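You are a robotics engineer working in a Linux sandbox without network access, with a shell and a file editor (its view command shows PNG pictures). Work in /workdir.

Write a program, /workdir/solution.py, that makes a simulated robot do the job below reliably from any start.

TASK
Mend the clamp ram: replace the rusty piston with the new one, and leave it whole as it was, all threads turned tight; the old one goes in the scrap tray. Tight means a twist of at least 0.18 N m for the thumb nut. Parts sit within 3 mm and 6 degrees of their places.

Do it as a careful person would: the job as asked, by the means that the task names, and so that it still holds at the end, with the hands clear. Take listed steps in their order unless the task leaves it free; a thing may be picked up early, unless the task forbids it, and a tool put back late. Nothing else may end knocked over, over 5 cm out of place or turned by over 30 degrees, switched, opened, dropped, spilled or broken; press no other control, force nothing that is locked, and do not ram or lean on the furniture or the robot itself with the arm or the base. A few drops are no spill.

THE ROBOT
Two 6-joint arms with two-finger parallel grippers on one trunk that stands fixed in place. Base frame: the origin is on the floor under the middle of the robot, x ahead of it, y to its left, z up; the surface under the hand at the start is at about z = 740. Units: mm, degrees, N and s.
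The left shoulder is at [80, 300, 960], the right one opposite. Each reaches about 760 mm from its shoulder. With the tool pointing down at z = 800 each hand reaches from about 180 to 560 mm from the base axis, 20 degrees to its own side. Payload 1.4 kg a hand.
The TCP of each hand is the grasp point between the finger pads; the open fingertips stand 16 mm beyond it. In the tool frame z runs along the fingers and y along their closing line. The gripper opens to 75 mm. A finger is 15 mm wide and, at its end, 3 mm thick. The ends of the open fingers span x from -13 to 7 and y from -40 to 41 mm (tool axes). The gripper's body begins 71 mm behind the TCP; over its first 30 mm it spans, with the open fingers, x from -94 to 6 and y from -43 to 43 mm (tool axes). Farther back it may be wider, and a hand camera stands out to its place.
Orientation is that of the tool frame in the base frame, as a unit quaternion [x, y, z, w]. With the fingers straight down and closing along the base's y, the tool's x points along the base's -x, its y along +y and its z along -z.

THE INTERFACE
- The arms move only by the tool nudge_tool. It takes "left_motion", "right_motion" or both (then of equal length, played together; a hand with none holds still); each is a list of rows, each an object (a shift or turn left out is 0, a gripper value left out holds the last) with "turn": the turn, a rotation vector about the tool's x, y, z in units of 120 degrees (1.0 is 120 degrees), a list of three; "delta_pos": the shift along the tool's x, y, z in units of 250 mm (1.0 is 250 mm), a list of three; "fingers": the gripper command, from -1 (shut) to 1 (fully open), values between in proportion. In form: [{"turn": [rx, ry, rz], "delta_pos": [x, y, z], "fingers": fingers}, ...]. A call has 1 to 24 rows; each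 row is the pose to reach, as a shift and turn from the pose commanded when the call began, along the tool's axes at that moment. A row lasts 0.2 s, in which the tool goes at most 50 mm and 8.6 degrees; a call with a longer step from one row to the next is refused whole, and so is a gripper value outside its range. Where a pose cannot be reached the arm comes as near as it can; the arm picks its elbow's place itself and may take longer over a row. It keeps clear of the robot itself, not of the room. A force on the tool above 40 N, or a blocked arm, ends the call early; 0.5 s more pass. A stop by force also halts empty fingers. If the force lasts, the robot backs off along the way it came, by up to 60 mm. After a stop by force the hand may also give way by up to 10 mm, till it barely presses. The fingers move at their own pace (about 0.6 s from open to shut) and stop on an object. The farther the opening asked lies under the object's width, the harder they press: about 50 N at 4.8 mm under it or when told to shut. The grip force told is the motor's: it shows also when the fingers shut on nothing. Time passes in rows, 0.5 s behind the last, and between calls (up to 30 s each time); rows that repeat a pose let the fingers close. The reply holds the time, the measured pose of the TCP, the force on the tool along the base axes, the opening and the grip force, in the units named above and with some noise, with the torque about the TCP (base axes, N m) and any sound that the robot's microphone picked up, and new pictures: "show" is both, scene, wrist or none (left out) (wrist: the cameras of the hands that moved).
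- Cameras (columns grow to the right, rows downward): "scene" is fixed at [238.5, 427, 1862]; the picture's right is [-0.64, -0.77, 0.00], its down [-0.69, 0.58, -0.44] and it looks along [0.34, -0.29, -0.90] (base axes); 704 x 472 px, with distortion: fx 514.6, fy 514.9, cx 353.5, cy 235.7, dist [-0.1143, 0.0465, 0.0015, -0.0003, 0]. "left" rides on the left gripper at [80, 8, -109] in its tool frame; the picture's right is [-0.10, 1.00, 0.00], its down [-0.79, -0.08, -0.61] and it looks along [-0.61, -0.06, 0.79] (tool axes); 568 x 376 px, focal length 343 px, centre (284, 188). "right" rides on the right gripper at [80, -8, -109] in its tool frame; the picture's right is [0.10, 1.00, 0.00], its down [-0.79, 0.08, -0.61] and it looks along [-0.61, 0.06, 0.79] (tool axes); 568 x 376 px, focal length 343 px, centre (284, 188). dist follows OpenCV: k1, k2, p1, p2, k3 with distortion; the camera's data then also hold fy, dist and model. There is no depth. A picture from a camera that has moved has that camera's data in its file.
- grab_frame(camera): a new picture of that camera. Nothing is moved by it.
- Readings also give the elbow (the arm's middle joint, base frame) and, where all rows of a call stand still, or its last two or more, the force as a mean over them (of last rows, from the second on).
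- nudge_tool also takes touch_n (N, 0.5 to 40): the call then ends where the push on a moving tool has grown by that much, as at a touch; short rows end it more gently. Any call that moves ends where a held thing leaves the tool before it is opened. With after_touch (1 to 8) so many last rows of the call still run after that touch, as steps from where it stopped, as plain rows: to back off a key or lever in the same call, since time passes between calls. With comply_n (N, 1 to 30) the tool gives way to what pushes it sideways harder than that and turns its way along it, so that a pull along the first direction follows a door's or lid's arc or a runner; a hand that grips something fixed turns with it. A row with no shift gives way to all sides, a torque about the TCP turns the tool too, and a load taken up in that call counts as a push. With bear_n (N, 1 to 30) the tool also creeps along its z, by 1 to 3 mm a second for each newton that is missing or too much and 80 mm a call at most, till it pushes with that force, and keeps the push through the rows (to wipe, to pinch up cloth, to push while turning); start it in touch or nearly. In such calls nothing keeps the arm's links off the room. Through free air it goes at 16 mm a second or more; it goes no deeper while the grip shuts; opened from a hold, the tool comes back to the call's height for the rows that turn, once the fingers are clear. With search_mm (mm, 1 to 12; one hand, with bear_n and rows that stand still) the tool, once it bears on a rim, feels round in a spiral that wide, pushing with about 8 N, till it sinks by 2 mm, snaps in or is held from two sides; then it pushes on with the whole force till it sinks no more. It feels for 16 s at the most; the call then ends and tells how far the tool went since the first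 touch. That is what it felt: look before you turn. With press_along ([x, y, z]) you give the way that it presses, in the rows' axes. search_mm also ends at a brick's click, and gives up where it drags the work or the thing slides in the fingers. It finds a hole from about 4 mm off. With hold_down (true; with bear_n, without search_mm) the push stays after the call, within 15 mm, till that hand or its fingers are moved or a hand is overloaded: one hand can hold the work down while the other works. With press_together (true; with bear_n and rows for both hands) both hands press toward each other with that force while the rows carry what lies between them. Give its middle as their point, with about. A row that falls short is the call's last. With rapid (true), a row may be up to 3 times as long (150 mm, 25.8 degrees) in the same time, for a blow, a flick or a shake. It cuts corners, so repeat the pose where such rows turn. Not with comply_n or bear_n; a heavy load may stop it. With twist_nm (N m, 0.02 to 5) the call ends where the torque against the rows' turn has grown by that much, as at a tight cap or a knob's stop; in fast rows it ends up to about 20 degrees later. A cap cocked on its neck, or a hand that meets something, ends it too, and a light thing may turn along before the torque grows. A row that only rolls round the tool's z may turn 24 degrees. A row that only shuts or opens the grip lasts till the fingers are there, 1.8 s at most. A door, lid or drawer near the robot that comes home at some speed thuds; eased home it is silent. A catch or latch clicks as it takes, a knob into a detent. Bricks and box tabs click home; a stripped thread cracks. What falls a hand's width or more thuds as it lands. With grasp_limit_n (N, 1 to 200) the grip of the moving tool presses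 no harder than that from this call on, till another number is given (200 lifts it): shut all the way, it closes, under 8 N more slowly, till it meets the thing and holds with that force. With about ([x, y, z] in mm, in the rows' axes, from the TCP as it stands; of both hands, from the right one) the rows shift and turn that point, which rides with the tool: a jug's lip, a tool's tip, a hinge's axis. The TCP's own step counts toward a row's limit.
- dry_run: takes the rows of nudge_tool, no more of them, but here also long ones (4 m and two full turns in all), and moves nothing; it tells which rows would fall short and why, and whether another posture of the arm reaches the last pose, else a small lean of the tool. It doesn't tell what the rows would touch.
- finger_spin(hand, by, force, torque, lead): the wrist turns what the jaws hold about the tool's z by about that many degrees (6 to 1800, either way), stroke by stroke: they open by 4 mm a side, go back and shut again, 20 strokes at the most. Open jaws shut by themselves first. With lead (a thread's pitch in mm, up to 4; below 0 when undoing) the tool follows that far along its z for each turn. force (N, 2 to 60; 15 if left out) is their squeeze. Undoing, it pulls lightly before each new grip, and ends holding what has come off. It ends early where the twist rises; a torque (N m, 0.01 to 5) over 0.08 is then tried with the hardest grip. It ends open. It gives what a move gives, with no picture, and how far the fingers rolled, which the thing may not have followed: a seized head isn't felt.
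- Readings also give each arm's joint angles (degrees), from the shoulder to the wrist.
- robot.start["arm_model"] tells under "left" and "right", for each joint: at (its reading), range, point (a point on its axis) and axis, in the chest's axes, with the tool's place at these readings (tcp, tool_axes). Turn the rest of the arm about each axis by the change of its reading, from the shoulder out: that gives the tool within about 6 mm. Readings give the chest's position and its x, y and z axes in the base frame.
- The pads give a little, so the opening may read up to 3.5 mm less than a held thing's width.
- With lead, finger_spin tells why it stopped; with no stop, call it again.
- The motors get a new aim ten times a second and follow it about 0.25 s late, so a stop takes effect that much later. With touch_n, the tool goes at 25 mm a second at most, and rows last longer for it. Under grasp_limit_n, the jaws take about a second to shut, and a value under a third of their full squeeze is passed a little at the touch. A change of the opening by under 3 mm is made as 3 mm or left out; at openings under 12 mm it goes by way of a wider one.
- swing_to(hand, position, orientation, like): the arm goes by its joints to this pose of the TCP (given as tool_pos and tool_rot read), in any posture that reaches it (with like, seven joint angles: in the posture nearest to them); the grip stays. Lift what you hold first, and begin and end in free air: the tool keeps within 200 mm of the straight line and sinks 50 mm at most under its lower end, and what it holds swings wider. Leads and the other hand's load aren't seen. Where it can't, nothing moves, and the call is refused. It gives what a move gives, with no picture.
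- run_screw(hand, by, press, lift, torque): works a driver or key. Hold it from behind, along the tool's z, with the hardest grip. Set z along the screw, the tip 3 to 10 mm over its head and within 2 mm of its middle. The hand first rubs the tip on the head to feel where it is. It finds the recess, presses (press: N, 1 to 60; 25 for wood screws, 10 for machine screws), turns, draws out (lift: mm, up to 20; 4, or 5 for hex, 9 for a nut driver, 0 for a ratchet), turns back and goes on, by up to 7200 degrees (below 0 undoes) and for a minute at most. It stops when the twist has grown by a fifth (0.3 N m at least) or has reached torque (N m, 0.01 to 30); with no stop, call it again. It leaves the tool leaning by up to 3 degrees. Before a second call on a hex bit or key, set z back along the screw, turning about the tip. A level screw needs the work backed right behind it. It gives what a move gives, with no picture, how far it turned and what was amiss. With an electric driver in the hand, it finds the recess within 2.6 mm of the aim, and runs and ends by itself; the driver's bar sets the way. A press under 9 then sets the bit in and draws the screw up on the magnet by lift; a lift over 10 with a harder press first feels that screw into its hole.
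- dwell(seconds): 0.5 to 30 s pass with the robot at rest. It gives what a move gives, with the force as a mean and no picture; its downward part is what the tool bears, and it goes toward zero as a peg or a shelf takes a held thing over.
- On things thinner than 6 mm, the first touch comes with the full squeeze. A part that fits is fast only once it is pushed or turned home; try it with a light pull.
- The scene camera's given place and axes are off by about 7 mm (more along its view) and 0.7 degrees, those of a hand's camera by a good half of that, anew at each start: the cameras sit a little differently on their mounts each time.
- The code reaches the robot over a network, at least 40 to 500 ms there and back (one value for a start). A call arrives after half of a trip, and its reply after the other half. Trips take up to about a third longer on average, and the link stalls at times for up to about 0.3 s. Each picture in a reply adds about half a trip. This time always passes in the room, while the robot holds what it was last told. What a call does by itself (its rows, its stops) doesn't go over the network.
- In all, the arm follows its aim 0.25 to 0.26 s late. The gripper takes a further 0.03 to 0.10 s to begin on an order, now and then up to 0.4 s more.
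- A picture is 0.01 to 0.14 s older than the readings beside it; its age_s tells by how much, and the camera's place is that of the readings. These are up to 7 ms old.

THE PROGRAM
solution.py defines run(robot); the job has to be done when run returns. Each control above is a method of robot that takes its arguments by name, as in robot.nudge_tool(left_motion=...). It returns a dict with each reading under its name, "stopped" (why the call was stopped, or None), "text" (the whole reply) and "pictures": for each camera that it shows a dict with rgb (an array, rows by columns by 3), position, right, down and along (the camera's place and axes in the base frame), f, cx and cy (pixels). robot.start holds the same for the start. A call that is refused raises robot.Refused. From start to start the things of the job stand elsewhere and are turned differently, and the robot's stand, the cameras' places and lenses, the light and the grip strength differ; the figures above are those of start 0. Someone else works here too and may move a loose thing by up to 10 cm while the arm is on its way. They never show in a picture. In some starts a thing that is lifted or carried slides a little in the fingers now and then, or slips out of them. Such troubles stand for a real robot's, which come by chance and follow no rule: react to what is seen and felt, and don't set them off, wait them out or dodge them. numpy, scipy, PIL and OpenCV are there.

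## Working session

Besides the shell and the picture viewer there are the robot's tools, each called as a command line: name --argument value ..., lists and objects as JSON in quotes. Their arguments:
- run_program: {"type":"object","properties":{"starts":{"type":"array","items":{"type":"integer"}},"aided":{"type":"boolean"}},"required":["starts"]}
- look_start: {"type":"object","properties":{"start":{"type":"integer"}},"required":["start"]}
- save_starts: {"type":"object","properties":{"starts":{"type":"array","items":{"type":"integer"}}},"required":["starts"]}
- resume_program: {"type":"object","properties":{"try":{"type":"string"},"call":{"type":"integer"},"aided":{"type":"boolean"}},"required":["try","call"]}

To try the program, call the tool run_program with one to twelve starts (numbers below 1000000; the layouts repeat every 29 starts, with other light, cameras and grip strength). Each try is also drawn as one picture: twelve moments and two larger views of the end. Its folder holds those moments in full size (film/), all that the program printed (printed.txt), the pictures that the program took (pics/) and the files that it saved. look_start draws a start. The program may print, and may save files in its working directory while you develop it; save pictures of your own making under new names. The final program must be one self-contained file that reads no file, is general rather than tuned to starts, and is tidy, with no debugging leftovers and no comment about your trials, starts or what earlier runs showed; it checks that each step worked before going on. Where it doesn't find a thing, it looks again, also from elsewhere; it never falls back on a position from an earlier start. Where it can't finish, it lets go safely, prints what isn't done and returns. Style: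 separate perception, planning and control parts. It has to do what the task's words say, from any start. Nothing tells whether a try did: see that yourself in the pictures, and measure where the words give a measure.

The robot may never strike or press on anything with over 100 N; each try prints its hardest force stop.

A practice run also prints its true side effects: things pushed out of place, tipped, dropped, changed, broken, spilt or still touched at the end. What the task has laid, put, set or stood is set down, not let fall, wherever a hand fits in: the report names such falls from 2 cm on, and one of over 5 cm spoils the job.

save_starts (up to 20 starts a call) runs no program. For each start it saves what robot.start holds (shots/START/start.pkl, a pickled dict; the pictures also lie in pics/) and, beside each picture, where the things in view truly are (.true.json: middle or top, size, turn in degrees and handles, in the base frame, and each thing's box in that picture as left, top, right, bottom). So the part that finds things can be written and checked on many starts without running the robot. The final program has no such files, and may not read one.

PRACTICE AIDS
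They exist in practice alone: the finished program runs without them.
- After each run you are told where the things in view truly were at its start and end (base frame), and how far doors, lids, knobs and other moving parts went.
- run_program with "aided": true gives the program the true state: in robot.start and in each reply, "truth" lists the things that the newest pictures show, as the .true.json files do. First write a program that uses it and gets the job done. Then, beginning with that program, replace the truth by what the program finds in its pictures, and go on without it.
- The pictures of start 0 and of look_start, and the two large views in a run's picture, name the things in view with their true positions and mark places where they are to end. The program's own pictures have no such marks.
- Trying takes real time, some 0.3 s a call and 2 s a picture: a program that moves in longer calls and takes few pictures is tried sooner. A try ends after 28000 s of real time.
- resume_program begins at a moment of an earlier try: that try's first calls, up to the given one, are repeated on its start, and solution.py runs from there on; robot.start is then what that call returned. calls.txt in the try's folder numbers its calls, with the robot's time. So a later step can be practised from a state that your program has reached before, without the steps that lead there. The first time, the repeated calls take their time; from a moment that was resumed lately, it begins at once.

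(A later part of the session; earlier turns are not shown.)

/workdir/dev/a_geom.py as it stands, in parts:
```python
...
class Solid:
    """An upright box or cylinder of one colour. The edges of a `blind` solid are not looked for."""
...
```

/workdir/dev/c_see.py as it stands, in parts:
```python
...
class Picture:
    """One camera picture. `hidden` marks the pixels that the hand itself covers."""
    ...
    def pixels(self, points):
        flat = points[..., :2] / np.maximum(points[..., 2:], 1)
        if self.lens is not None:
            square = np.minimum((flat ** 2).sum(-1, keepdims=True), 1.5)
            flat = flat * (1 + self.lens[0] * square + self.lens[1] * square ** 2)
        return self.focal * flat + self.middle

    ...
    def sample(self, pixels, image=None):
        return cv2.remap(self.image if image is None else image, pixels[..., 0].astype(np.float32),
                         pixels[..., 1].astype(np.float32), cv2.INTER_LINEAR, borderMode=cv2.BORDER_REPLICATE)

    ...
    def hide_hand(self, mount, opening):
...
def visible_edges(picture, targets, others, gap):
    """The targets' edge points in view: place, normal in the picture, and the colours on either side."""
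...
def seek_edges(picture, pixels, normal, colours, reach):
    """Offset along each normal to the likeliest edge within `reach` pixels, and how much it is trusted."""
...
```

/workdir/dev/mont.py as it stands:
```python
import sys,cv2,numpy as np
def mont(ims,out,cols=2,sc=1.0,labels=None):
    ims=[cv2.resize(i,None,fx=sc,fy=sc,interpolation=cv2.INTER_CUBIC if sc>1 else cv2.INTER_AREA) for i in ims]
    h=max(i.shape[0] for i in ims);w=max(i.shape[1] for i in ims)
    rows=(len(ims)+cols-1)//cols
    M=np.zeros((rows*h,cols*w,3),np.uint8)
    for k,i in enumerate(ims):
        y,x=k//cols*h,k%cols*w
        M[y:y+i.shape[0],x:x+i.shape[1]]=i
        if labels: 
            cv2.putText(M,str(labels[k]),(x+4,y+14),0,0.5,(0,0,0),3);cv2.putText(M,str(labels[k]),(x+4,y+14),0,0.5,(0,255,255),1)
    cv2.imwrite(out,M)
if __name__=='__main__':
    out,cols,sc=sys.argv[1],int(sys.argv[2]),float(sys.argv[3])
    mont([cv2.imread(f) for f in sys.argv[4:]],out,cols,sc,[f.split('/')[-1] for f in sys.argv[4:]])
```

View /workdir/runs/022_start0/film.png

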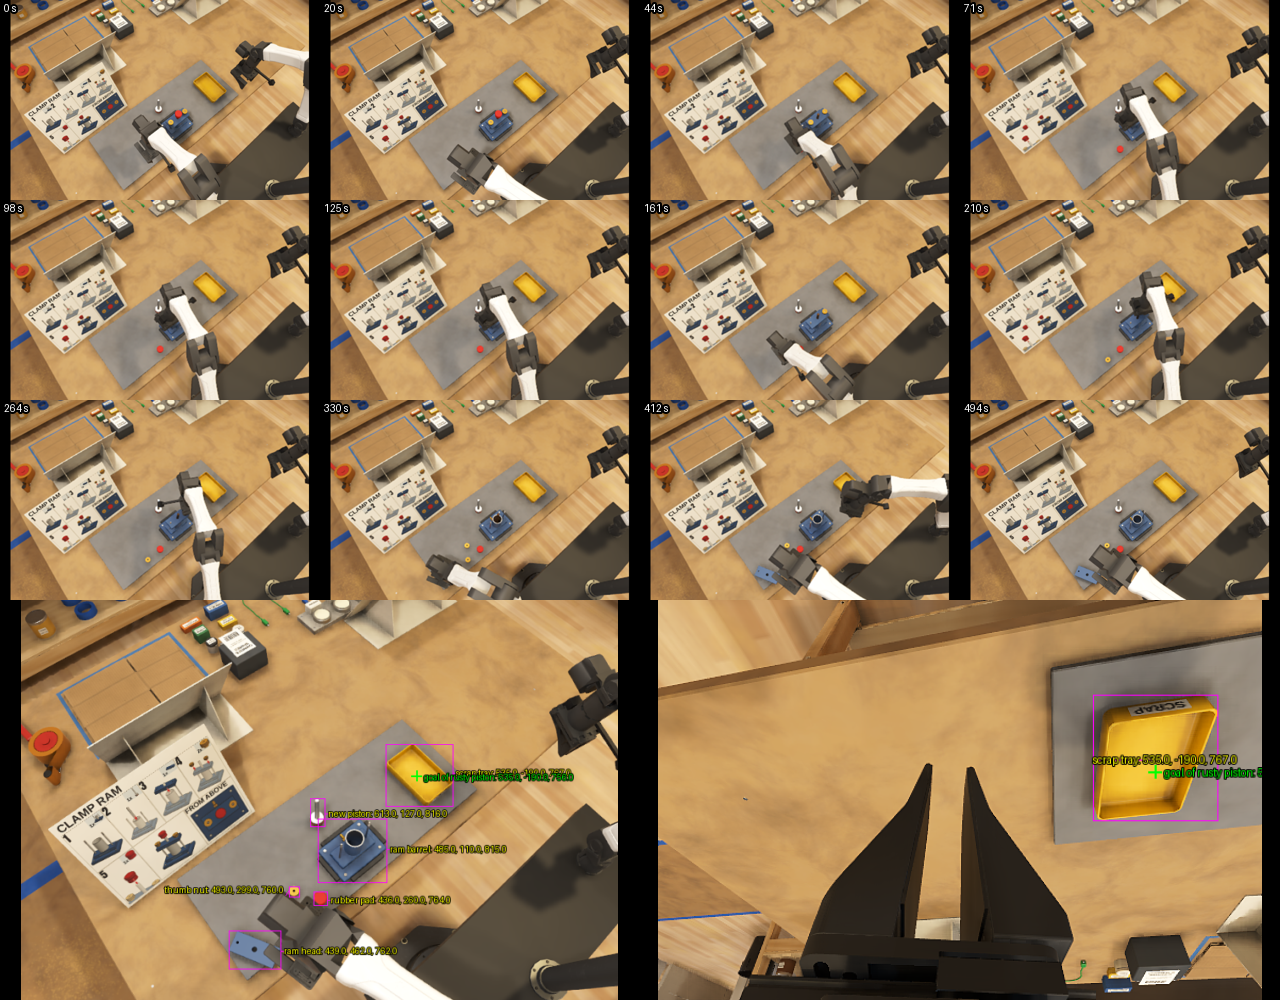

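```bash
cd /workdir/runs; awk '/DONE tighten the thumb nuts/{f=1} f' 022_start12/printed.txt | cut -c1-150 | grep -v "fit " | head -75
```

```text
DONE tighten the thumb nuts 833.4 641.6
CHECKPOINT 2 call 445
PICK rubber pad left -0.12 0.0
[446] 838.6 l nudge 21   p [-65.1 157.5 136.5] F [-2.8 -1.2  1. ] Tz 0.01 w 36.1 0.1  
   sight left [-0.03 -1.43 -0.16 -0.18 -0.21 -0.23]
      true rubber pad [-10. 150.  12.] -60.0 0 mine [-11.2 149.9  12.4] -90.12 0.0
[448] 841.8 l nudge 9  55.4 p [-12.3 150.5  56.6] F [-0.2 -0.7  0.8] Tz -0.02 w 55.0 0.0  
   sight left [-0.53 -0.15 -0.26 -0.16 -0.14  0.04]
      true rubber pad [-10. 150.  12.] -60.0 0 mine [-11.7 150.   12.6] -90.12 0.0
      settle [-0.74 -0.43 -0.01  0.17  0.18 -0.14]
[450] 843.9 l nudge 6   p [-15.1 150.   24.6] F [-2.9  0.6  1.5] Tz 0.02 w 55.0 0.1  
   sight left [-0.11 -0.89 -1.04  0.22 -0.6   0.67]
      true rubber pad [-10. 150.  12.] -60.0 0 mine [-11.8 149.1  12.1] -90.12 0.0
      settle [ 1.2  -1.68  0.79 -0.13 -0.47 -0.24]
[452] 845.1 l nudge 1   p [-14.3 150.2  24.5] F [ 2.7  0.6 -1.3] Tz 0.02 w 55.0 0.0  
      settle [ 0.8  -1.1   1.15 -0.1  -0.19 -0.05]
[453] 846.8 l nudge 2  0 p [-14.4 150.   24.4] F [1.2 0.3 0.2] Tz -0.02 w 27.4 50.6  
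[454] 848.4 l nudge 5   p [-16.7 149.6  40.9] F [ 0.3  1.6 -1.8] Tz -0.02 w 27.4 50.8  
   lift lag [-1.98 -0.62 -1.03 -0.04  0.38  0.13]
[455] 849.2 l nudge 1   p [-16.5 149.6  43.3] F [ 1.9  0.7 -3.8] Tz -0.04 w 27.4 50.4  
   lift lag [-2.29 -0.54 -2.33 -0.03  0.39  0.14]
   sight left [ 0.16  0.63 -0.05 -0.05 -0.15  0.09]
   hold change [ 1.1   0.05  0.25  0.02 -0.47  0.  ]
      true rubber pad [-11. 150.  32.] -61.0 0 mine [-13.8 150.8  31.8] -89.96 0.25
[457] 853.3 l nudge 14   p [ -2.2   2.4 202.3] F [-8.4  4.9 -3.2] Tz -0.01 w 27.4 50.3  
   sight left [ 0.35  0.57 -0.93 -0.33 -0.13 -0.26]
   hold change [ 0.84 -0.67  0.32 -0.24 -0.4  -0.01]
      true rubber pad [  3.   1. 191.] -91.0 1 mine [  1.    1.9 190.7] -120.21 0.53
      settle [ -1.04  -1.85 -11.23   0.38   0.36   0.  ]
[459] 855.1 l nudge 2   p [ -2.1   0.4 192.6] F [0.6 0.2 0.9] Tz -0.06 w 27.4 50.6  
      settle [ 0.15  0.81 -1.53  0.22  0.17  0.04]
   sight left [ 0.38  0.09 -0.53 -0.16 -0.   -0.07]
   hold change [ 0.87 -0.6   0.34 -0.17 -0.34 -0.  ]
      true rubber pad [  2.  -2. 181.] -91.0 0 mine [  0.2  -0.6 181. ] -120.22 0.29
      settle [-0.19  0.64 -4.48  0.25  0.15  0.  ]
[461] 856.8 l nudge 1   p [ -3.7   0.7 188. ] F [-7.8  4.8 -3.1] Tz -0.04 w 27.4 50.6  
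      settle [ 1.21  0.74  0.68 -0.32 -0.78  0.04]
[462] 857.6 l nudge 1   p [ -2.    1.3 188.3] F [ 0.6 -0.6 -1.2] Tz -0.04 w 27.4 50.8  
      settle [ 0.92  1.46  0.19 -0.25 -0.65  0.1 ]
[463] 858.4 l nudge 1   p [ -2.4   0.5 187.9] F [-0.2 -2.3 -1.5] Tz 0.02 w 27.4 50.6  
      settle [ 0.6   0.97  0.36 -0.26 -0.66  0.03]
[464] 859.2 l nudge 1   p [ -2.5   0.9 188.3] F [ 1.3 -1.  -1.6] Tz -0.02 w 27.4 50.5  
      settle [ 0.33  0.56  0.18 -0.3  -0.61 -0.12]
[465] 861.2 l nudge 7   p [ -2.    1.  179.4] F [ 5.1 -3.1  4.4] Tz -0.03 w 27.4 50.7  
   lower [ 0.26 -0.09 -3.38 -0.12 -0.14] lag [ 0.46 -0.41  8.02]
[466] 864.2 l nudge 12   p [ -2.9   1.1 179.1] F [ 4.6 -3.1  4. ] Tz -0.02 w 27.4 50.7  
   wiggle 1 [ 0.53  0.16 10.47  0.29 -0.84]
[467] 867.2 l nudge 12   p [ -2.4   1.7 178.6] F [-4.7  1.8  0.5] Tz -0.01 w 27.4 50.6  
   wiggle 1.7 [ 0.62  0.5  10.46  0.28 -0.8 ]
[468] 870.2 l nudge 12   p [ -1.9   1.5 179.4] F [ 1.  -1.8  2.3] Tz -0.01 w 27.4 50.0  
   wiggle 2.4 [ 0.21  0.51 10.3  -0.1  -0.34]
[469] 873.2 l nudge 12   p [ -2.5   3.2 178.4] F [-2.3  0.5  2.2] Tz 0.04 w 27.4 50.3  
   wiggle 3.1 [-0.01 -0.12 10.22  0.39 -1.36]
[470] 876.3 l nudge 12   p [ -3.    0.1 179.4] F [ 2.6 -1.8  2.8] Tz -0.04 w 27.4 50.6  
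   wiggle 3.8 [ 0.03  0.55 10.33 -0.06 -0.34]
[471] 877.2 l nudge 2   p [ -3.1   1.6 179.5] F [ 1.3 -0.1 -0.5] Tz 0.0 w 27.4 50.4  
[472] 879.1 l nudge 6   p [ -3.1   1.2 197.3] F [ 0.6  0.6 -1.8] Tz -0.03 w 27.4 50.7  
   lift lag [-0.69 -0.79  0.36 -0.06 -0.11  0.05]
[473] 880.4 l nudge 2   p [ -1.7   0.5 207.3] F [-7.8  3.5 -2. ] Tz -0.02 w 27.4 50.0  
   lift lag [ 0.43 -1.01  3.66 -0.26 -0.33  0.18]
Setback: the rubber pad did not go in
[474] 881.6 l nudge 2   p [ -2.1  -0.6 208. ] F [-3.1  1.8 -1.9] Tz -0.01 w 27.4 49.9  
[475] 882.4 l nudge 1   p [ -2.1   1.3 202.9] F [-5.6  3.2 -2.3] Tz -0.05 w 27.4 50.7  
[476] 887.2 r nudge 20   p [  -1.5 -186.4  274.8] F [-0.5 -0.7 -0.6] Tz -0.02 w 33.4 0.0  
   sight left [ 0.38  0.54  0.03 -0.13 -0.06  0.08]
   hold change [ 0.63 -0.52  0.39 -0.03 -0.05 -0.01]
      true rubber pad [  2.  -1. 192.] -91.0 1 mine [  0.4   0.4 191.3] -120.07 0.39
   sight right [ 1.31 -0.51  0.34 -0.15  0.06  0.47]
   hold change [ 0.84 -0.41  0.75 -0.11 -0.19  0.  ]
      true rubber pad [  2.  -1. 192.] -91.0 1 mine [  1.2   0.  192.1] -120.07 0.6
      settle [ -1.33   0.01 -12.55   0.19   0.57   0.  ]
[479] 889.7 l nudge 2   p [ -4.3   1.9 190.3] F [1.8 0.5 0. ] Tz 0.02 w 27.4 50.5  
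      settle [ 0.37 -1.56  0.37 -0.25 -0.17 -0.1 ]
   sight left [-0.08 -0.52 -0.05 -0.05  0.05 -0.08]
   hold change [-0.08  0.04 -0.12 -0.08 -0.14 -0.  ]
```

```bash
cd /workdir/runs; awk '/PICK ram head left -90/{f=1} f' 022_start24/printed.txt | cut -c1-220 | head -48; cat ../dev/ov.py
```

```text
PICK ram head left -90.0 8.0
[141] 323.3 l nudge 20  71.8 p [  0.2   0.5 150.4] F [ 0.1 -0.   2.3] Tz 0.04 w 71.8 0.1  
[142]   fit ram 0.7 154 [0.1  0.18 0.26 0.15 0.13 0.11]
   sight left [-0.12  0.33 -1.13  0.09  0.23  0.65]
      settle [-0.62  0.53 -0.02  0.42  0.29 -1.19]
[143] 325.9 l nudge 7   p [ -0.8   3.5 112.6] F [-0.2  1.2  1.3] Tz 0.05 w 71.8 0.1  
[144]   fit ram 0.47 123 [0.06 0.12 0.21 0.17 0.12 0.1 ]
   sight left [ 0.11 -0.12 -0.41 -0.01 -0.14 -0.7 ]
      settle [ 0.61 -0.71  0.29  0.06  0.08  0.19]
[145] 328.4 l nudge 2  0 p [  0.2   3.1 111.9] F [ 2.3 -2.6  3. ] Tz 0.03 w 49.9 52.9  
[146] 330.2 l nudge 6   p [ -0.6   3.7 120.4] F [ 0.5  2.3 -4.4] Tz 0.02 w 49.9 52.6  
   lift lag [-0.03  0.31 -9.93  0.31  0.24 -0.45]
[147] 332.5 l nudge 8   p [ -1.4   4.4 152.6] F [ 3.  -1.2 -4.5] Tz -0.0 w 49.9 52.4  
   lift lag [ -0.95   1.43 -12.84   0.95   0.88  -0.46]
[148] 334.8 l nudge 8   p [ -2.9   4.2 189.4] F [-3.   2.9 -4.5] Tz -0.01 w 49.9 52.6  
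   lift lag [ -2.01   1.71 -12.11   0.98   1.06  -0.47]
[149]   fit ram 0.44 27 [1.01 1.35 3.16 0.71 0.36 0.86]
[149]   fit ram head 0.33 56 [0.15 0.15 0.29 0.58 0.32 0.2 ]
[149]   fit ram head 0.33 57 [0.15 0.16 0.3  0.7  0.33 0.2 ]
[149]   fit ram head 0.33 57 [0.13 0.14 0.29 0.7  0.32 0.2 ]
[149]   fit ram head 0.32 54 [0.14 0.14 0.25 0.59 0.26 0.17]
[149]   fit ram head 0.34 58 [0.15 0.16 0.3  0.7  0.34 0.2 ]
   hold change [-0.05  0.03  0.36 -0.7   0.03 -0.14]
      true ram head [ -3.   3. 178.] -91.0 2 mine [ -3.2   0.3 178.5] -0.64 1.21
[150] 342.6 l nudge 24   p [-48.4 247.1  64.3] F [-0.2  0.2 -0.9] Tz 0.03 w 0.0 28.2 stopped in row 24 (left hand): the held thing left the tool; the commanded pose is now the 
Setback: the ram head slipped out of the fingers
[151] 343.3 l nudge 2   p [-48.4 246.8  64.3] F [ 0.8  0.6 -0.7] Tz -0.0 w 0.0 27.9 stopped in row 1 (left hand): the held thing left the tool; the commanded pose is now the  
Setback: the left arm was stopped (stopped in row 1 (left hand): the held thing left the tool; the commanded pose is now the measured one)
[152] 344.4 l nudge 2   p [-48.4 246.8  64.3] F [-0.6  0.2 -0.3] Tz 0.01 w 0.0 27.7  
[153] 345.7 l nudge 2  14.0 p [-48.4 246.7  64.3] F [0.6 0.5 1.3] Tz -0.0 w 13.9 0.0  
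[154] 348.4 l nudge 10   p [-161.7  264.3  238.8] F [1.8 0.2 1.3] Tz 0.06 w 13.9 0.1  
[155]   fit ram 0.59 374 [1.13 0.86 1.65 0.19 0.19 0.16]
   sight left [-1.57  2.67  2.55  0.02 -0.27 -0.28]
cand 0.79 [-6. 46.  0.]
cand 0.71 [-36.   7.   0.]
cand 0.69 [-48. 250.   0.]
[155]   fit ram head 0.55 101 [0.75 0.28 1.46 0.6  0.68 0.31]
[155]   fit ram head 0.55 101 [0.75 0.28 1.46 0.6  0.68 0.31]
[155]   fit ram head 0.55 101 [0.75 0.28 1.46 0.6  0.68 0.31]
[155]   fit ram head 0.55 101 [0.75 0.28 1.45 0.6  0.68 0.31]
[155]   fit ram head 0.56 102 [0.75 0.27 1.46 0.59 0.68 0.31]
      true ram head [-49. 246.  10.] 0.0 0 mine [-41.9 247.2   8.3] 89.24 0.0
DONE take off the ram head 348.4 318.5
CHECKPOINT 10 call 155
[156] 352.0 l nudge 7   p [-82.2 358.9 268.6] F [-1.1 -1.4 -0.6] Tz 0.01 w 13.9 0.0  
PICK rusty piston right 45.0 16.0
[157] 356.0 r nudge 15  33.4 p [ -4.1  -3.4 187.4] F [-4.6 -4.8 -1.4] Tz 0.02 w 33.1 0.1  
[158]   fit ram 0.79 279 [0.24 0.2  0.38 0.09 0.12 0.17]
# ov.py run scale cols crop(x0,y0,x1,y1 or -) n1 n2 ... : overlays (upright)
exec(open('a_geom.py').read()+open('b_model.py').read()+open('c_see.py').read())
import sys,pickle,glob,json
from mont import mont
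run=glob.glob(f'../runs/{sys.argv[1]}*')[0];sc=float(sys.argv[2]);cols=int(sys.argv[3]);crop=sys.argv[4]
try: P={p['n']:p for p in pickle.load(open(run+'/pics.pkl','rb'))}
except Exception: P={}
files=sorted(f for f in glob.glob(run+'/pics/*.png') if not f.split('/')[-1].startswith('000') and 'scene' not in f)
ims=[];lab=[]
for a in sys.argv[5:]:
    n=int(a.rstrip('r'));p=P.get(n)
    n=min(P,key=lambda k:abs(k-n));p=P[n];f=files[len(files)-len(P)+sorted(P).index(n)]
    im=cv2.imread(f);d=json.load(open(f[:-3]+'json'));d['rgb']=im[...,::-1];pic=Picture(d)
    im=cv2.resize((255*(im/255)**.75).astype(np.uint8),None,fx=sc,fy=sc,interpolation=cv2.INTER_CUBIC)
    if p and a[-1]!='r':
        if 'mount' in p: pic.hide_hand(p['mount'],p['opening'])
        last={f[0]:f for f in p['fits']}
        for k,(name,bodies,sh,fo) in enumerate(last.values()):
            B=[]
            for so,T in bodies:
                S=[]
                for r,c,h,col,bl in so:
                    s=Solid(r,c,h,(c[2]-h[2],c[2]+h[2]),col,bl);S.append(s)
                B.append((S,T))
            pts=visible_edges(pic,B,[],2.0/sc)[0]
            for u,v in np.round((pic.pixels(pts)+.5)*sc-.5).astype(int):
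                if 0<=v<im.shape[0] and 0<=u<im.shape[1]: im[v,u]=[(0,255,0),(255,0,255),(0,255,255),(255,255,0)][k%4]
    if crop!='-':
        x0,y0,x1,y1=[int(int(v)*sc) for v in crop.split(',')];im=im[y0:y1,x0:x1]
    ims.append(im if 'scene' in f else np.ascontiguousarray(im[::-1,::-1]));lab.append(a)
mont(ims,'/tmp/a.png',cols,1.0,lab)
```

```bash
cd /workdir/runs; awk '/PICK ram head left 0.01/{f=1} f' 022_start7/printed.txt | cut -c1-200 | grep -vE "settle|sight" | uniq | head -110
```

```text
PICK ram head left 0.01 24.0
[210] 425.8 l nudge 13   p [-97.5 323.  137.7] F [0.5 0.1 3. ] Tz 0.04 w 33.0 0.1  
[211]   fit ram 0.89 16 [3.51 3.49 3.46 0.69 0.81 0.64]
[211]   fit ram head 0.58 113 [0.46 0.23 0.72 0.6  0.36 0.17]
[211]   fit ram head 0.59 115 [0.46 0.22 0.72 0.6  0.36 0.17]
[211]   fit ram head 0.58 113 [0.45 0.22 0.71 0.6  0.36 0.17]
[211]   fit ram head 0.35 68 [0.74 0.25 0.95 0.7  0.65 0.22]
[211]   fit ram head 0.59 115 [0.46 0.23 0.72 0.6  0.36 0.17]
      true ram head [-47. 327.  10.] 0.0 0 mine [-47.9 327.9   8.5] 90.33 0.0
[212] 429.2 l nudge 11  71.8 p [-52.5 325.8  52.3] F [-0.1  0.1  1.2] Tz 0.02 w 72.0 0.1  
[213]   fit ram 0.0 0 [4. 4. 4. 1. 1. 1.]
[213]   fit ram head 0.58 101 [0.34 0.14 0.28 0.43 0.17 0.12]
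[213]   fit ram head 0.57 99 [0.34 0.14 0.28 0.43 0.17 0.12]
[213]   fit ram head 0.15 26 [1.36 1.13 1.19 0.63 0.56 0.81]
[213]   fit ram head 0.58 101 [0.33 0.14 0.28 0.43 0.17 0.12]
[213]   fit ram head 0.58 100 [0.34 0.14 0.28 0.43 0.17 0.12]
      true ram head [-47. 327.  10.] 0.0 0 mine [-47.  328.7  11. ] 89.95 0.0
[214] 431.6 l nudge 6   p [-52.  329.1  20.9] F [ 0.5 -0.5  1.2] Tz 0.05 w 72.0 0.0  
[215]   fit ram 0.0 0 [4. 4. 4. 1. 1. 1.]
[215]   fit ram head 0.68 143 [0.21 0.09 0.14 0.26 0.1  0.1 ]
[215]   fit ram head 0.25 49 [0.48 0.45 0.34 0.42 0.17 0.39]
[215]   fit ram head 0.24 48 [0.48 0.44 0.34 0.43 0.17 0.39]
[215]   fit ram head 0.67 141 [0.21 0.09 0.14 0.26 0.1  0.1 ]
[215]   fit ram head 0.68 143 [0.21 0.09 0.14 0.26 0.1  0.1 ]
      true ram head [-47. 327.  10.] 0.0 0 mine [-47.2 329.   11.1] 90.24 0.0
[216] 433.4 l nudge 2  0 p [-52.2 328.5  20. ] F [-1.  -0.6  1.9] Tz -0.01 w 49.9 49.6  
[217] 435.0 l nudge 5   p [-60.2 327.8  30.5] F [ 0.9 -0.1 -5.1] Tz 0.0 w 49.9 49.7  
   lift lag [-8.41  0.32 -8.38 -0.03  1.79 -0.13]
[218] 435.8 l nudge 1   p [-60.2 328.3  34.5] F [ 0.2  0.1 -3.5] Tz 0.04 w 49.9 50.3  
   lift lag [-8.56  0.59 -8.22 -0.04  1.88 -0.1 ]
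[219]   fit ram 0.0 0 [4. 4. 4. 1. 1. 1.]
[219]   fit ram head 0.57 95 [0.14 0.08 0.2  0.25 0.1  0.12]
[219]   fit ram head 0.57 96 [0.14 0.08 0.2  0.26 0.1  0.12]
[219]   fit ram head 0.6 101 [0.13 0.08 0.21 0.26 0.1  0.12]
[219]   fit ram head 0.57 96 [0.14 0.08 0.2  0.26 0.1  0.12]
[219]   fit ram head 0.59 99 [0.14 0.08 0.2  0.26 0.1  0.12]
   hold change [ 0.42  0.07  0.8  -0.23 -0.52 -0.12]
      true ram head [-56. 327.  25.] 0.0 2 mine [-55.6 328.5  25.7] 90.0 1.34
[220] 437.8 l nudge 23   p [-55.6 328.9 126.2] F [ 0.  -0.4 -2. ] Tz 0.03 w 0.0 38.7 stopped in row 5 (left hand): the held thing left the tool; the commanded pose is now the  
Setback: the ram head slipped out of the fingers
[221] 438.7 l nudge 2   p [-55.7 328.9 126.1] F [-0.2  0.3 -0.2] Tz 0.04 w 0.0 38.3  
[222] 439.9 l nudge 2  14.0 p [-55.7 328.8 126.1] F [-0.2  0.  -0.6] Tz 0.03 w 14.0 0.1  
[223] 442.5 l nudge 10   p [-171.6  315.7  237.7] F [ 0.8  0.  -1.6] Tz -0.02 w 14.0 0.2  
[224]   fit ram 0.56 208 [1.62 1.78 2.31 0.29 0.23 0.26]
cand 0.87 [-120.  343.    0.]
[224]   fit ram head 0.21 43 [1.66 0.44 1.51 0.7  0.69 0.62]
[224]   fit ram head 0.21 43 [1.64 0.44 1.51 0.7  0.69 0.62]
[224]   fit ram head 0.21 44 [1.58 0.44 1.52 0.7  0.69 0.61]
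[224]   fit ram head 0.25 50 [1.48 0.38 1.47 0.7  0.69 0.5 ]
[224]   fit ram head 0.21 43 [1.63 0.44 1.51 0.7  0.69 0.62]
cand 0.81 [-6. 43.  0.]
[225] 444.9 l nudge 5   p [-99.4 266.3 210.9] F [-4.4  0.9 -1.7] Tz 0.0 w 14.0 0.1  
[226]   fit ram 0.63 283 [1.05 1.21 1.28 0.27 0.15 0.2 ]
cand 0.78 [-6. 46.  0.]
cand 0.71 [-57. 343.   0.]
[226]   fit ram head 0.58 50 [1.18 0.6  1.79 0.64 0.62 0.43]
[226]   fit ram head 0.58 50 [1.19 0.6  1.79 0.64 0.62 0.43]
[226]   fit ram head 0.58 50 [1.18 0.6  1.79 0.64 0.62 0.43]
      true ram head [-59. 342.  10.] 3.0 0 mine [-59.1 343.6  10.3] 92.85 0.0
PICK ram head left 2.85 24.0
[227] 447.6 l nudge 6   p [-111.9  334.9  133.7] F [ 1.5 -0.2  2.3] Tz 0.05 w 14.0 0.1  
[228]   fit ram 0.0 0 [4. 4. 4. 1. 1. 1.]
[228]   fit ram head 0.58 91 [0.45 0.28 0.71 0.66 0.38 0.25]
[228]   fit ram head 0.58 91 [0.45 0.28 0.71 0.66 0.38 0.24]
[228]   fit ram head 0.58 91 [0.45 0.28 0.72 0.66 0.38 0.25]
[228]   fit ram head 0.59 92 [0.44 0.28 0.71 0.66 0.38 0.25]
[228]   fit ram head 0.58 91 [0.44 0.28 0.71 0.66 0.38 0.24]
      true ram head [-59. 342.  10.] 3.0 0 mine [-59.5 344.    9.6] 92.6 0.0
[229] 450.8 l nudge 11  71.8 p [-63.  343.1  52.5] F [0.9 0.9 2.4] Tz 0.03 w 71.8 0.1  
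[230]   fit ram 0.0 0 [4. 4. 4. 1. 1. 1.]
[230]   fit ram head 0.62 104 [0.27 0.14 0.22 0.44 0.16 0.1 ]
[230]   fit ram head 0.14 24 [1.31 0.5  1.15 0.54 0.56 0.52]
[230]   fit ram head 0.62 105 [0.26 0.13 0.22 0.44 0.16 0.1 ]
[230]   fit ram head 0.61 102 [0.27 0.14 0.22 0.44 0.16 0.1 ]
      true ram head [-59. 342.  10.] 3.0 0 mine [-59.8 345.1  12.1] 92.67 0.0
[231] 453.1 l nudge 6   p [-65.  344.7  22.1] F [-1.1 -0.4  2.2] Tz 0.06 w 71.8 0.0  
[232]   fit ram 0.0 0 [4. 4. 4. 1. 1. 1.]
[232]   fit ram head 0.65 135 [0.21 0.09 0.14 0.26 0.1  0.1 ]
[232]   fit ram head 0.26 51 [0.49 0.33 0.34 0.37 0.17 0.3 ]
[232]   fit ram head 0.25 49 [0.48 0.47 0.34 0.44 0.17 0.42]
[232]   fit ram head 0.63 132 [0.21 0.09 0.14 0.26 0.1  0.1 ]
[232]   fit ram head 0.64 134 [0.21 0.09 0.14 0.26 0.1  0.1 ]
      true ram head [-59. 342.  10.] 3.0 0 mine [-59.3 344.9  11.3] 92.64 0.0
[233] 455.3 l nudge 2  0 p [-64.7 344.6  22.1] F [0.5 0.1 2. ] Tz -0.01 w 49.9 49.8  
[234] 456.9 l nudge 5   p [-73.2 342.9  33.9] F [-0.2  0.4 -4.5] Tz 0.02 w 49.9 49.8  
   lift lag [-8.32 -1.09 -6.14 -0.28  1.72  0.04]
[235] 457.7 l nudge 1   p [-72.7 342.2  37.9] F [-2.2  0.6 -4.2] Tz -0.0 w 49.9 49.4  
   lift lag [-8.09 -1.59 -6.04 -0.19  1.58  0.  ]
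[236]   fit ram 0.0 0 [4. 4. 4. 1. 1. 1.]
[236]   fit ram head 0.65 111 [0.12 0.07 0.2  0.24 0.1  0.11]
   hold change [ 0.1   0.03 -0.2  -0.15 -0.53 -0.11]
      true ram head [-69. 340.  26.] 3.0 2 mine [-67.2 343.4  27.3] 92.6 1.04
[237] 463.1 l nudge 23   p [ -1.7   9.5 196.7] F [-6.9  4.  -5.4] Tz 0.06 w 49.9 49.4  
[238] 467.7 r nudge 20   p [   6.7 -203.9  242. ] F [-7.9 -1.  -4. ] Tz -0.01 w 33.3 0.2  
[239]   fit ram 0.86 64 [0.66 0.63 1.03 0.25 0.36 0.52]
[239]   fit ram head 0.6 102 [0.11 0.08 0.19 0.21 0.1  0.1 ]
[239]   fit ram head 0.57 97 [0.12 0.08 0.18 0.29 0.11 0.12]
[239]   fit ram head 0.58 98 [0.11 0.08 0.19 0.28 0.11 0.12]
[239]   fit ram head 0.58 98 [0.12 0.08 0.18 0.28 0.11 0.12]
[239]   fit ram head 0.57 97 [0.12 0.08 0.18 0.28 0.11 0.12]
   hold change [ 0.05  0.21  0.16  0.06 -0.04  0.11]
      true ram head [ -1.   5. 185.] -90.0 2 mine [ -0.8   4.3 186.5] 0.08 1.7
[240]   fit ram 0.75 344 [0.65 0.93 0.9  0.18 0.11 0.15]
[240]   fit ram head 0.53 57 [0.5  0.21 0.24 0.28 0.23 0.2 ]
[240]   fit ram head 0.53 57 [3.01 0.46 0.43 0.67 0.28 0.5 ]
[240]   fit ram head 0.53 57 [3.02 0.46 0.43 0.67 0.29 0.5 ]
[240]   fit ram head 0.53 57 [2.99 0.46 0.43 0.67 0.28 0.5 ]
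   hold change [-0.01 -0.05 -0.54  0.69 -0.   -0.04]
      true ram head [ -1.   5. 185.] -90.0 2 mine [ -0.8   4.1 185.9] 0.04 2.39
[241] 469.9 l nudge 1   p [  0.1   6.2 182.6] F [ 6.3 -2.9 -1.3] Tz 0.05 w 49.9 50.3  
```

```bash
cd /workdir/dev; python3 ov.py 022_start7 1 2 - 325 323; cp /tmp/a.png /tmp/a1.png; python3 ov.py 022_start12 1 2 - 630 619; cp /tmp/a.png /tmp/a2.png;  python3 ov.py 022_start24 1 2 - 275 149; cp /tmp/a.png /tmp/a3.png; python3 -c "
import cv2,numpy as np
cv2.imwrite('/tmp/a.png',np.vstack([cv2.imread(f'/tmp/a{i}.png') for i in (1,2,3)]))"
```

```text
(no output)
```

View /tmp/a.png

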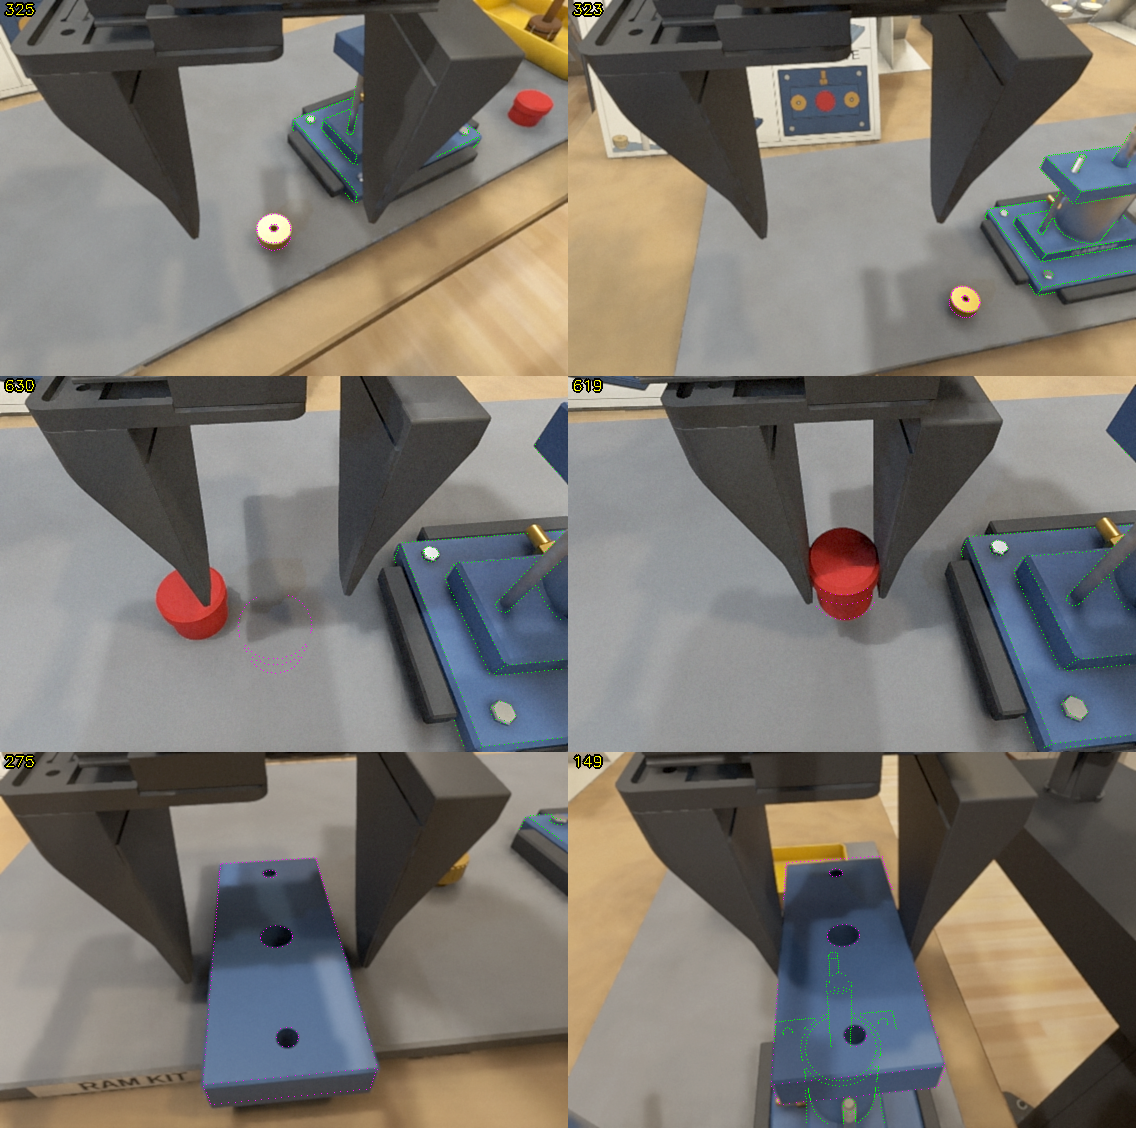

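```bash
cd /workdir/runs; awk '/PICK rubber pad/{f=1} f' 022_start12/printed.txt | cut -c1-150 | grep -E "nudge|lag" | sed -n 3,8p; echo; awk '/PICK rusty piston/{f=1} /DONE fit the ram head/{exit} f' 022_start17/printed.txt | cut -c1-330 | grep -vE "settle|sight|  fit |hold change" | awk '/Setback|lower|wiggle|PICK|lag|reach|DONE/{print prev; print; prev=""; next} /true/{prev=$0; next} /nudge/{n=$0}' | grep -v '^$' | head -70
```

```text
[20] 31.0 l nudge 1   p [ -4.    3.1 168.2] F [-0.6  1.1 -0.2] Tz 0.02 w 55.0 0.0  
[21] 31.8 l nudge 1   p [ -1.1   1.  168.1] F [ 3.5 -2.3  0. ] Tz -0.03 w 55.0 0.1  
[22] 33.1 l nudge 2  0 p [ -2.    0.5 168. ] F [-0.4 -0.   0.5] Tz 0.01 w 32.4 57.0  
[23] 34.7 l nudge 5   p [ -0.3   0.5 185.5] F [-1.   0.6 -1.6] Tz 0.04 w 32.4 57.4  
   lift lag [ 1.09 -0.5  -0.61  0.01 -0.11 -0.1 ]
[24] 36.3 l nudge 5   p [ -1.4   0.3 201.2] F [-1.3  0.3 -1.6] Tz 0.02 w 32.4 56.4  

PICK rusty piston left -15.0 50.0
   lift lag [-0.74  0.23 -5.68  0.09  0.08 -0.04]
   lift lag [-0.64 -0.65 -7.03  0.15  0.16 -0.07]
   lift lag [ -7.4    2.47 -12.11   0.83   2.08  -0.  ]
      true rusty piston [ -9.   3. 169.] -89.0 2 mine [ -7.7   2.  170.1] -105.2 1.61
[163] 371.4 l nudge 18   p [ -71.3 -162.   116.6] F [ 7.1 -5.  -0.7] Tz -0.02 w 11.2 54.1  {'left hand out of reach, approached as far as the arm can': 'row 2 (row 2: joint 4 at its end (1 is at the shoulder); short by 8.0 mm and 1.0 degrees)'}
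Setback: the left arm was stopped (left hand out of reach, approached as far as the arm can)
      true rusty piston [  39. -287.  102.] -119.0 4 mine [  39.3 -289.   105. ] -135.51 3.51
   lower [ 7.37 -5.6   3.13 -1.06 -1.31] lag [ 4.89 -3.66 12.79]
      true rusty piston [  61. -293.   68.] -119.0 0 mine [  61.9 -295.5   70.4] -135.24 0.0
DONE put the rusty piston in the scrap tray 389.9 4.7
PICK new piston left 15.0 32.0
      true new piston [149. 295.  64.] -37.0 0 mine [153.8 296.8  63.9] -0.0 0.0
   lift lag [-5.61 -0.86 -2.7  -0.16  1.13 -0.06]
   lift lag [-4.91 -1.26 -1.61 -0.2   1.19 -0.04]
      true new piston [ -1.  -1. 168.] -68.0 0 mine [ -0.6  -1.1 169.3] -104.95 0.15
   lower [ 6.7  -2.47 -0.55  0.95 -1.18] lag [ 4.47 -1.76 10.92]
   wiggle 1 [ 7.12 -2.13 65.3   1.29 -1.38]
   wiggle 1.7 [ 7.31 -2.78 65.53  1.13 -1.59]
   wiggle 2.4 [ 6.69 -3.54 65.49  1.29 -1.37]
   wiggle 3.1 [ 7.39 -4.42 65.49  1.47 -1.84]
   wiggle 3.8 [ 9.03 -3.97 65.55  1.16 -1.74]
   lift lag [ 0.86 -1.45 -0.46 -0.04  0.07  0.29]
   lift lag [-0.44 -0.55 -1.83  0.05  0.3   0.29]
Setback: the new piston did not go in
      true new piston [  0.   0. 167.] -68.0 0 mine [  0.4  -0.1 168.3] -105.04 0.26
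   lower [ 0.21  0.32 -8.33  0.07  0.24] lag [0.47 0.21 2.6 ]
   lower [ 1.38 -0.29  1.29  0.35 -0.13] lag [ 0.94 -0.06 11.27]
      true new piston [ 1.  0. 94.] -68.0 0 mine [ 0.  0. 94.] 0.0 0.0
DONE fit the new piston 491.6 474.0
PICK ram head left 30.52 0.0
      true ram head [-51. 348.  10.] -150.0 0 mine [-52.2 348.7  11.6] -60.0 0.0
   lift lag [-0.6  -1.58 -6.16 -0.12  0.49 -0.22]
   lift lag [-1.08 -1.86 -5.44 -0.14  0.52 -0.22]
      true ram head [  0.  -1. 178.] -90.0 0 mine [ -1.   -0.8 177.7] 0.2 0.19
   lower [ 3.04  0.05 -5.07 -0.36 -0.42] lag [ 2.6  -0.24  6.16]
   lower [ 3.71 -4.04 30.44 -2.66 -3.04] lag [ 2.39 -3.06 40.84]
   wiggle 0.33 [ 4.72 -4.81 61.72 -2.9  -3.28]
   wiggle 0.57 [ 6.35 -5.97 61.8  -3.17 -3.53]
   wiggle 0.8 [ 0.56  1.53 31.78 -0.23 -0.62]
   wiggle 1.03 [ 2.34  0.36 31.71  0.04 -0.96]
   wiggle 1.27 [ 2.94  0.13 31.97 -0.08 -1.07]
   lift lag [-1.09 -0.39 -2.29  0.11  0.52 -0.09]
   lift lag [-0.56 -0.18 -2.79  0.11  0.58 -0.03]
   lift lag [ 0.08  0.51 -0.42  0.02  0.17  0.03]
Setback: the ram head did not go in
      true ram head [  2.   0. 176.] -90.0 0 mine [  1.8   1.4 176.5] 0.48 1.55
   lower [ 0.33  0.6  -7.24 -0.16 -0.17] lag [0.16 0.68 3.2 ]
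   lower [ 0.24  0.55 -4.63 -0.24 -0.45] lag [-0.04  0.44  6.25]
   lower [ 0.49  0.52  0.46 -0.29 -0.64] lag [-0.02 -0.08 10.47]
```

```bash
cd /workdir/runs; f(){ awk -v a="$2" -v b="$3" '$0~a{f=1} $0~b{if(f)exit} f' 022_start$1/printed.txt | cut -c1-200 | grep -vE "sight|  fit |hold change" | awk '/Setback|lower|wiggle|PICK|LEVEL|DONE/{print prev; print s; print; prev="";s=""; next} /true/{prev=$0; next} /settle/{s=$0}' | grep -v '^$'; }; f 7 "PICK ram head left 2.85" "DONE fit the ram head"; echo; f 12 "PICK right thumb nut left -0.57" "DONE fit the right"; grep -h twists 022_start{12,17,1}/printed.txt | cut -c1-250
```

```text
PICK ram head left 2.85 24.0
      true ram head [  0.   2. 174.] -90.0 1 mine [  0.2   2.  173.9] -0.03 1.01
      settle [ 0.53 -0.05 -0.73 -0.03 -0.44  0.13]
   lower [  0.54   0.36 -11.5   -0.08   0.02] lag [ 0.23 -0.64 -0.12]
   lower [ 0.99 -1.77  0.69 -0.38 -0.59] lag [ 0.3  -2.1  11.21]
   wiggle 0.33 [ 0.77 -2.31 31.99 -0.64 -0.81]
   wiggle 0.57 [ 0.71 -3.08 31.79 -0.59 -0.96]
   wiggle 0.8 [ 2.01 -1.66 31.75 -0.47 -0.93]
   wiggle 1.03 [ 1.   -3.73 32.11 -0.66 -1.2 ]
   wiggle 1.27 [ 2.53 -2.12 31.81 -0.72 -0.89]
Setback: the ram head did not go in
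      true ram head [  1.   0. 179.] -90.0 0 mine [  1.5  -0.1 178.8] 0.04 0.45
      settle [-0.55  0.48 -0.45 -0.03  0.29 -0.03]
   lower [ 0.82 -0.49 -7.47 -0.08 -0.41] lag [ 0.82 -0.24  3.52]
   lower [ 0.75 -0.4  -5.55 -0.17 -0.4 ] lag [ 0.09 -0.91  5.16]
   lower [ 0.09 -1.37 -0.13 -0.21 -0.37] lag [-0.06 -1.29  9.85]
   LEVEL ram head 0.05

PICK right thumb nut left -0.57 0.0
      true right thumb nut [  0. -45. 143.] 42.0 1 mine [ -0.8 -44.8 142.6] -149.97 0.45
      settle [ 0.33  0.27 -0.41  0.08 -0.34 -0.  ]
   lower [ 2.6  -2.26 -1.47  0.13 -0.65] lag [ 2.74 -1.75  9.51]
   wiggle 1 [ 2.5  -2.16 14.09  0.62 -0.69]
   wiggle 1.7 [ 3.09 -1.82 14.4   1.11 -1.19]
   wiggle 2.4 [ 1.8  -2.69 14.38  0.74 -0.69]
   wiggle 3.1 [ 2.45 -2.68 14.39  1.27 -0.81]
   wiggle 3.8 [ 2.62 -1.77 14.38  1.11 -0.48]
Setback: the right thumb nut did not go in
      true right thumb nut [  1. -45. 145.] 42.0 1 mine [  0.1 -45.2 145.5] -150.28 0.31
      settle [ 0.33  0.   -0.65 -0.25 -0.14 -0.05]
   lower [ 0.14 -0.08 -7.94  0.14 -0.1 ] lag [-0.6  -0.78  2.39]
   lower [ 0.11  0.28 -0.54  0.13 -0.09] lag [-0.58 -0.5   9.27]
   LEVEL right thumb nut 6.09
   twists 186 [0.06 0.05 0.08 0.03 0.05 0.07 0.06 0.1  0.06 0.08 0.16 0.25 0.32 0.32 0.41 0.32 0.45 0.39 0.54]
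   twists 198 [0.1  0.12 0.16 0.15 0.17 0.18 0.16 0.17 0.19 0.25 0.24 0.26 0.27 0.32 0.3  0.25 0.33 0.26 0.37 0.28 0.35 0.33 0.38]
   twists 234 [0.1  0.12 0.16 0.15 0.17 0.18 0.16 0.17 0.19 0.25 0.24 0.26 0.27 0.32 0.3  0.25 0.33 0.26 0.37 0.28 0.35 0.33 0.38 0.27 0.27 0.39 0.34 0.47 0.48]
   twists 12 [0.67]
   twists 216 [0.05 0.05 0.04 0.06 0.13 0.09 0.05 0.07 0.02 0.09 0.09 0.06 0.06 0.1  0.09 0.02 0.05 0.07]
   twists 378 [ 0.05  0.05  0.04  0.06  0.13  0.09  0.05  0.07  0.02  0.09  0.09  0.06  0.06  0.1   0.09  0.02  0.05  0.07  0.07 -0.    0.05  0.07  0.08  0.1   0.07  0.09  0.16  0.28  0.23  0.28  0.39  0.32  0.46  0.41  0.62]
   twists 180 [0.18 0.14 0.13 0.14 0.2  0.21 0.32 0.25 0.26 0.27 0.36 0.27 0.3  0.33 0.39 0.38 0.33 0.31 0.34 0.31 0.36 0.37 0.44 0.47]
   twists 12 [0.64]
   twists 180 [0.1  0.04 0.05 0.08 0.06 0.09 0.04 0.07 0.09 0.07 0.05 0.09 0.1  0.07 0.1 ]
   twists 360 [0.1  0.04 0.05 0.08 0.06 0.09 0.04 0.07 0.09 0.07 0.05 0.09 0.1  0.07 0.1  0.11 0.08 0.07 0.02 0.03 0.03 0.04 0.07 0.07 0.11 0.09 0.1  0.12 0.34 0.27 0.45]
   twists 372 [0.1  0.04 0.05 0.08 0.06 0.09 0.04 0.07 0.09 0.07 0.05 0.09 0.1  0.07 0.1  0.11 0.08 0.07 0.02 0.03 0.03 0.04 0.07 0.07 0.11 0.09 0.1  0.12 0.34 0.27 0.45 0.38 0.48]
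   twists 18 [0.35 0.57]
   twists 18 [0.46 0.6 ]
```

```bash
cd /workdir/dev
cat > ds.py <<'E'
import sys,pickle,glob,json
exec(open('a_geom.py').read()+open('b_model.py').read()+open('c_see.py').read())
np.set_printoptions(suppress=True,linewidth=200,precision=2)
def dbg_fit(*a): pass
def load(run):
    run=glob.glob(f'../runs/{run}*')[0]
    P={p['n']:p for p in pickle.load(open(run+'/pics.pkl','rb'))}
    files=sorted(f for f in glob.glob(run+'/pics/*.png') if not f.split('/')[-1].startswith('000') and 'scene' not in f)
    for i,n in enumerate(sorted(P)): P[n]['file']=files[len(files)-len(P)+i]
    return P
def pic(p):
    f=p['file'];d=json.load(open(f[:-3]+'json'));d['rgb']=cv2.imread(f)[...,::-1].copy();q=Picture(d);q.hide_hand(p['mount'],p['opening']);q.camera=p['camera'];return q
def bodies(f):
    return [([Solid(r,c,h,(c[2]-h[2],c[2]+h[2]),col,bl) for r,c,h,col,bl in so],T) for so,T in f[1]]
E
cat > t7.py <<'E'
exec(open('ds.py').read())
from mont import mont
ims=[]
for run,n,name in (('022_start24',149,'ram head'),('022_start7',325,'left thumb nut'),('022_start12',619,'rubber pad'),('022_start7',215,'ram head')):
    p=load(run)[n];q=pic(p);f=max([f for f in p['fits'] if f[0]==name],key=lambda f:f[3]);B=bodies(f)
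    pts,nor,col=visible_edges(q,B,[],1.5);px=q.pixels(pts);off,w=seek_edges(q,px,nor,col,3)
    im=cv2.resize(q.rgb[...,::-1],None,fx=3,fy=3,interpolation=cv2.INTER_CUBIC)
    for (u,v),o,ww,nn in zip(px,off,w,nor):
        c=(0,0,255) if ww<=.2 else (0,255,0) if abs(o)<.9 else (0,255,255)
        cv2.circle(im,(int(u*3+1),int(v*3+1)),1,c,-1)
    c=px.mean(0).astype(int)*3;h=420 if 'head' in name else 140
    im=np.pad(im,((500,500),(500,500),(0,0)))[c[1]+500-h:c[1]+500+h,c[0]+500-h:c[0]+500+h]
    ims.append(cv2.resize(im,(600,600))[::-1,::-1].copy())
    print(run,n,'w>0.2',(w>.2).mean(),'off',np.percentile(abs(off[w>.2]),[50,75,90]),'depth',pts[:,2].mean())
    print(q.sample((px-3*nor)[None])[0][::len(px)//6].astype(int).tolist(),q.sample((px+3*nor)[None])[0][::len(px)//6].astype(int).tolist())
mont(ims,'/tmp/a.png',2,1.0,list('abcd'))
E
python3 t7.py
```

```text
022_start24 149 w>0.2 0.48175182481751827 off [0.22 0.84 1.76] depth 131.32075355409236
[[103, 100, 97], [62, 74, 93], [95, 84, 74], [50, 63, 88], [138, 106, 67], [10, 18, 30], [33, 39, 47]] [[68, 81, 107], [42, 56, 80], [150, 97, 7], [111, 104, 94], [65, 85, 119], [39, 54, 80], [4, 7, 12]]
022_start7 325 w>0.2 0.25 off [0.13 0.2  0.28] depth 258.1519479402455
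[[202, 193, 135], [72, 47, 12], [254, 254, 206], [254, 249, 173], [254, 254, 195], [58, 36, 4]] [[106, 105, 102], [66, 60, 54], [129, 123, 114], [80, 54, 15], [103, 93, 79], [254, 254, 206]]
022_start12 619 w>0.2 0.6923076923076923 off [0.6  1.53 2.4 ] depth 140.09420801638868
[[96, 84, 85], [114, 25, 24], [104, 20, 14], [118, 23, 20], [102, 17, 12], [181, 38, 31], [175, 38, 31]] [[94, 97, 100], [74, 69, 69], [79, 75, 74], [122, 25, 23], [106, 18, 11], [118, 21, 17], [101, 14, 7]]
022_start7 215 w>0.2 0.7619047619047619 off [0.24 0.44 0.76] depth 131.56307469766193
[[45, 50, 59], [36, 32, 27], [58, 75, 109], [61, 90, 132], [80, 76, 69], [7, 15, 27]] [[55, 66, 81], [35, 44, 59], [127, 127, 126], [31, 37, 45], [29, 41, 63], [41, 56, 81]]
```

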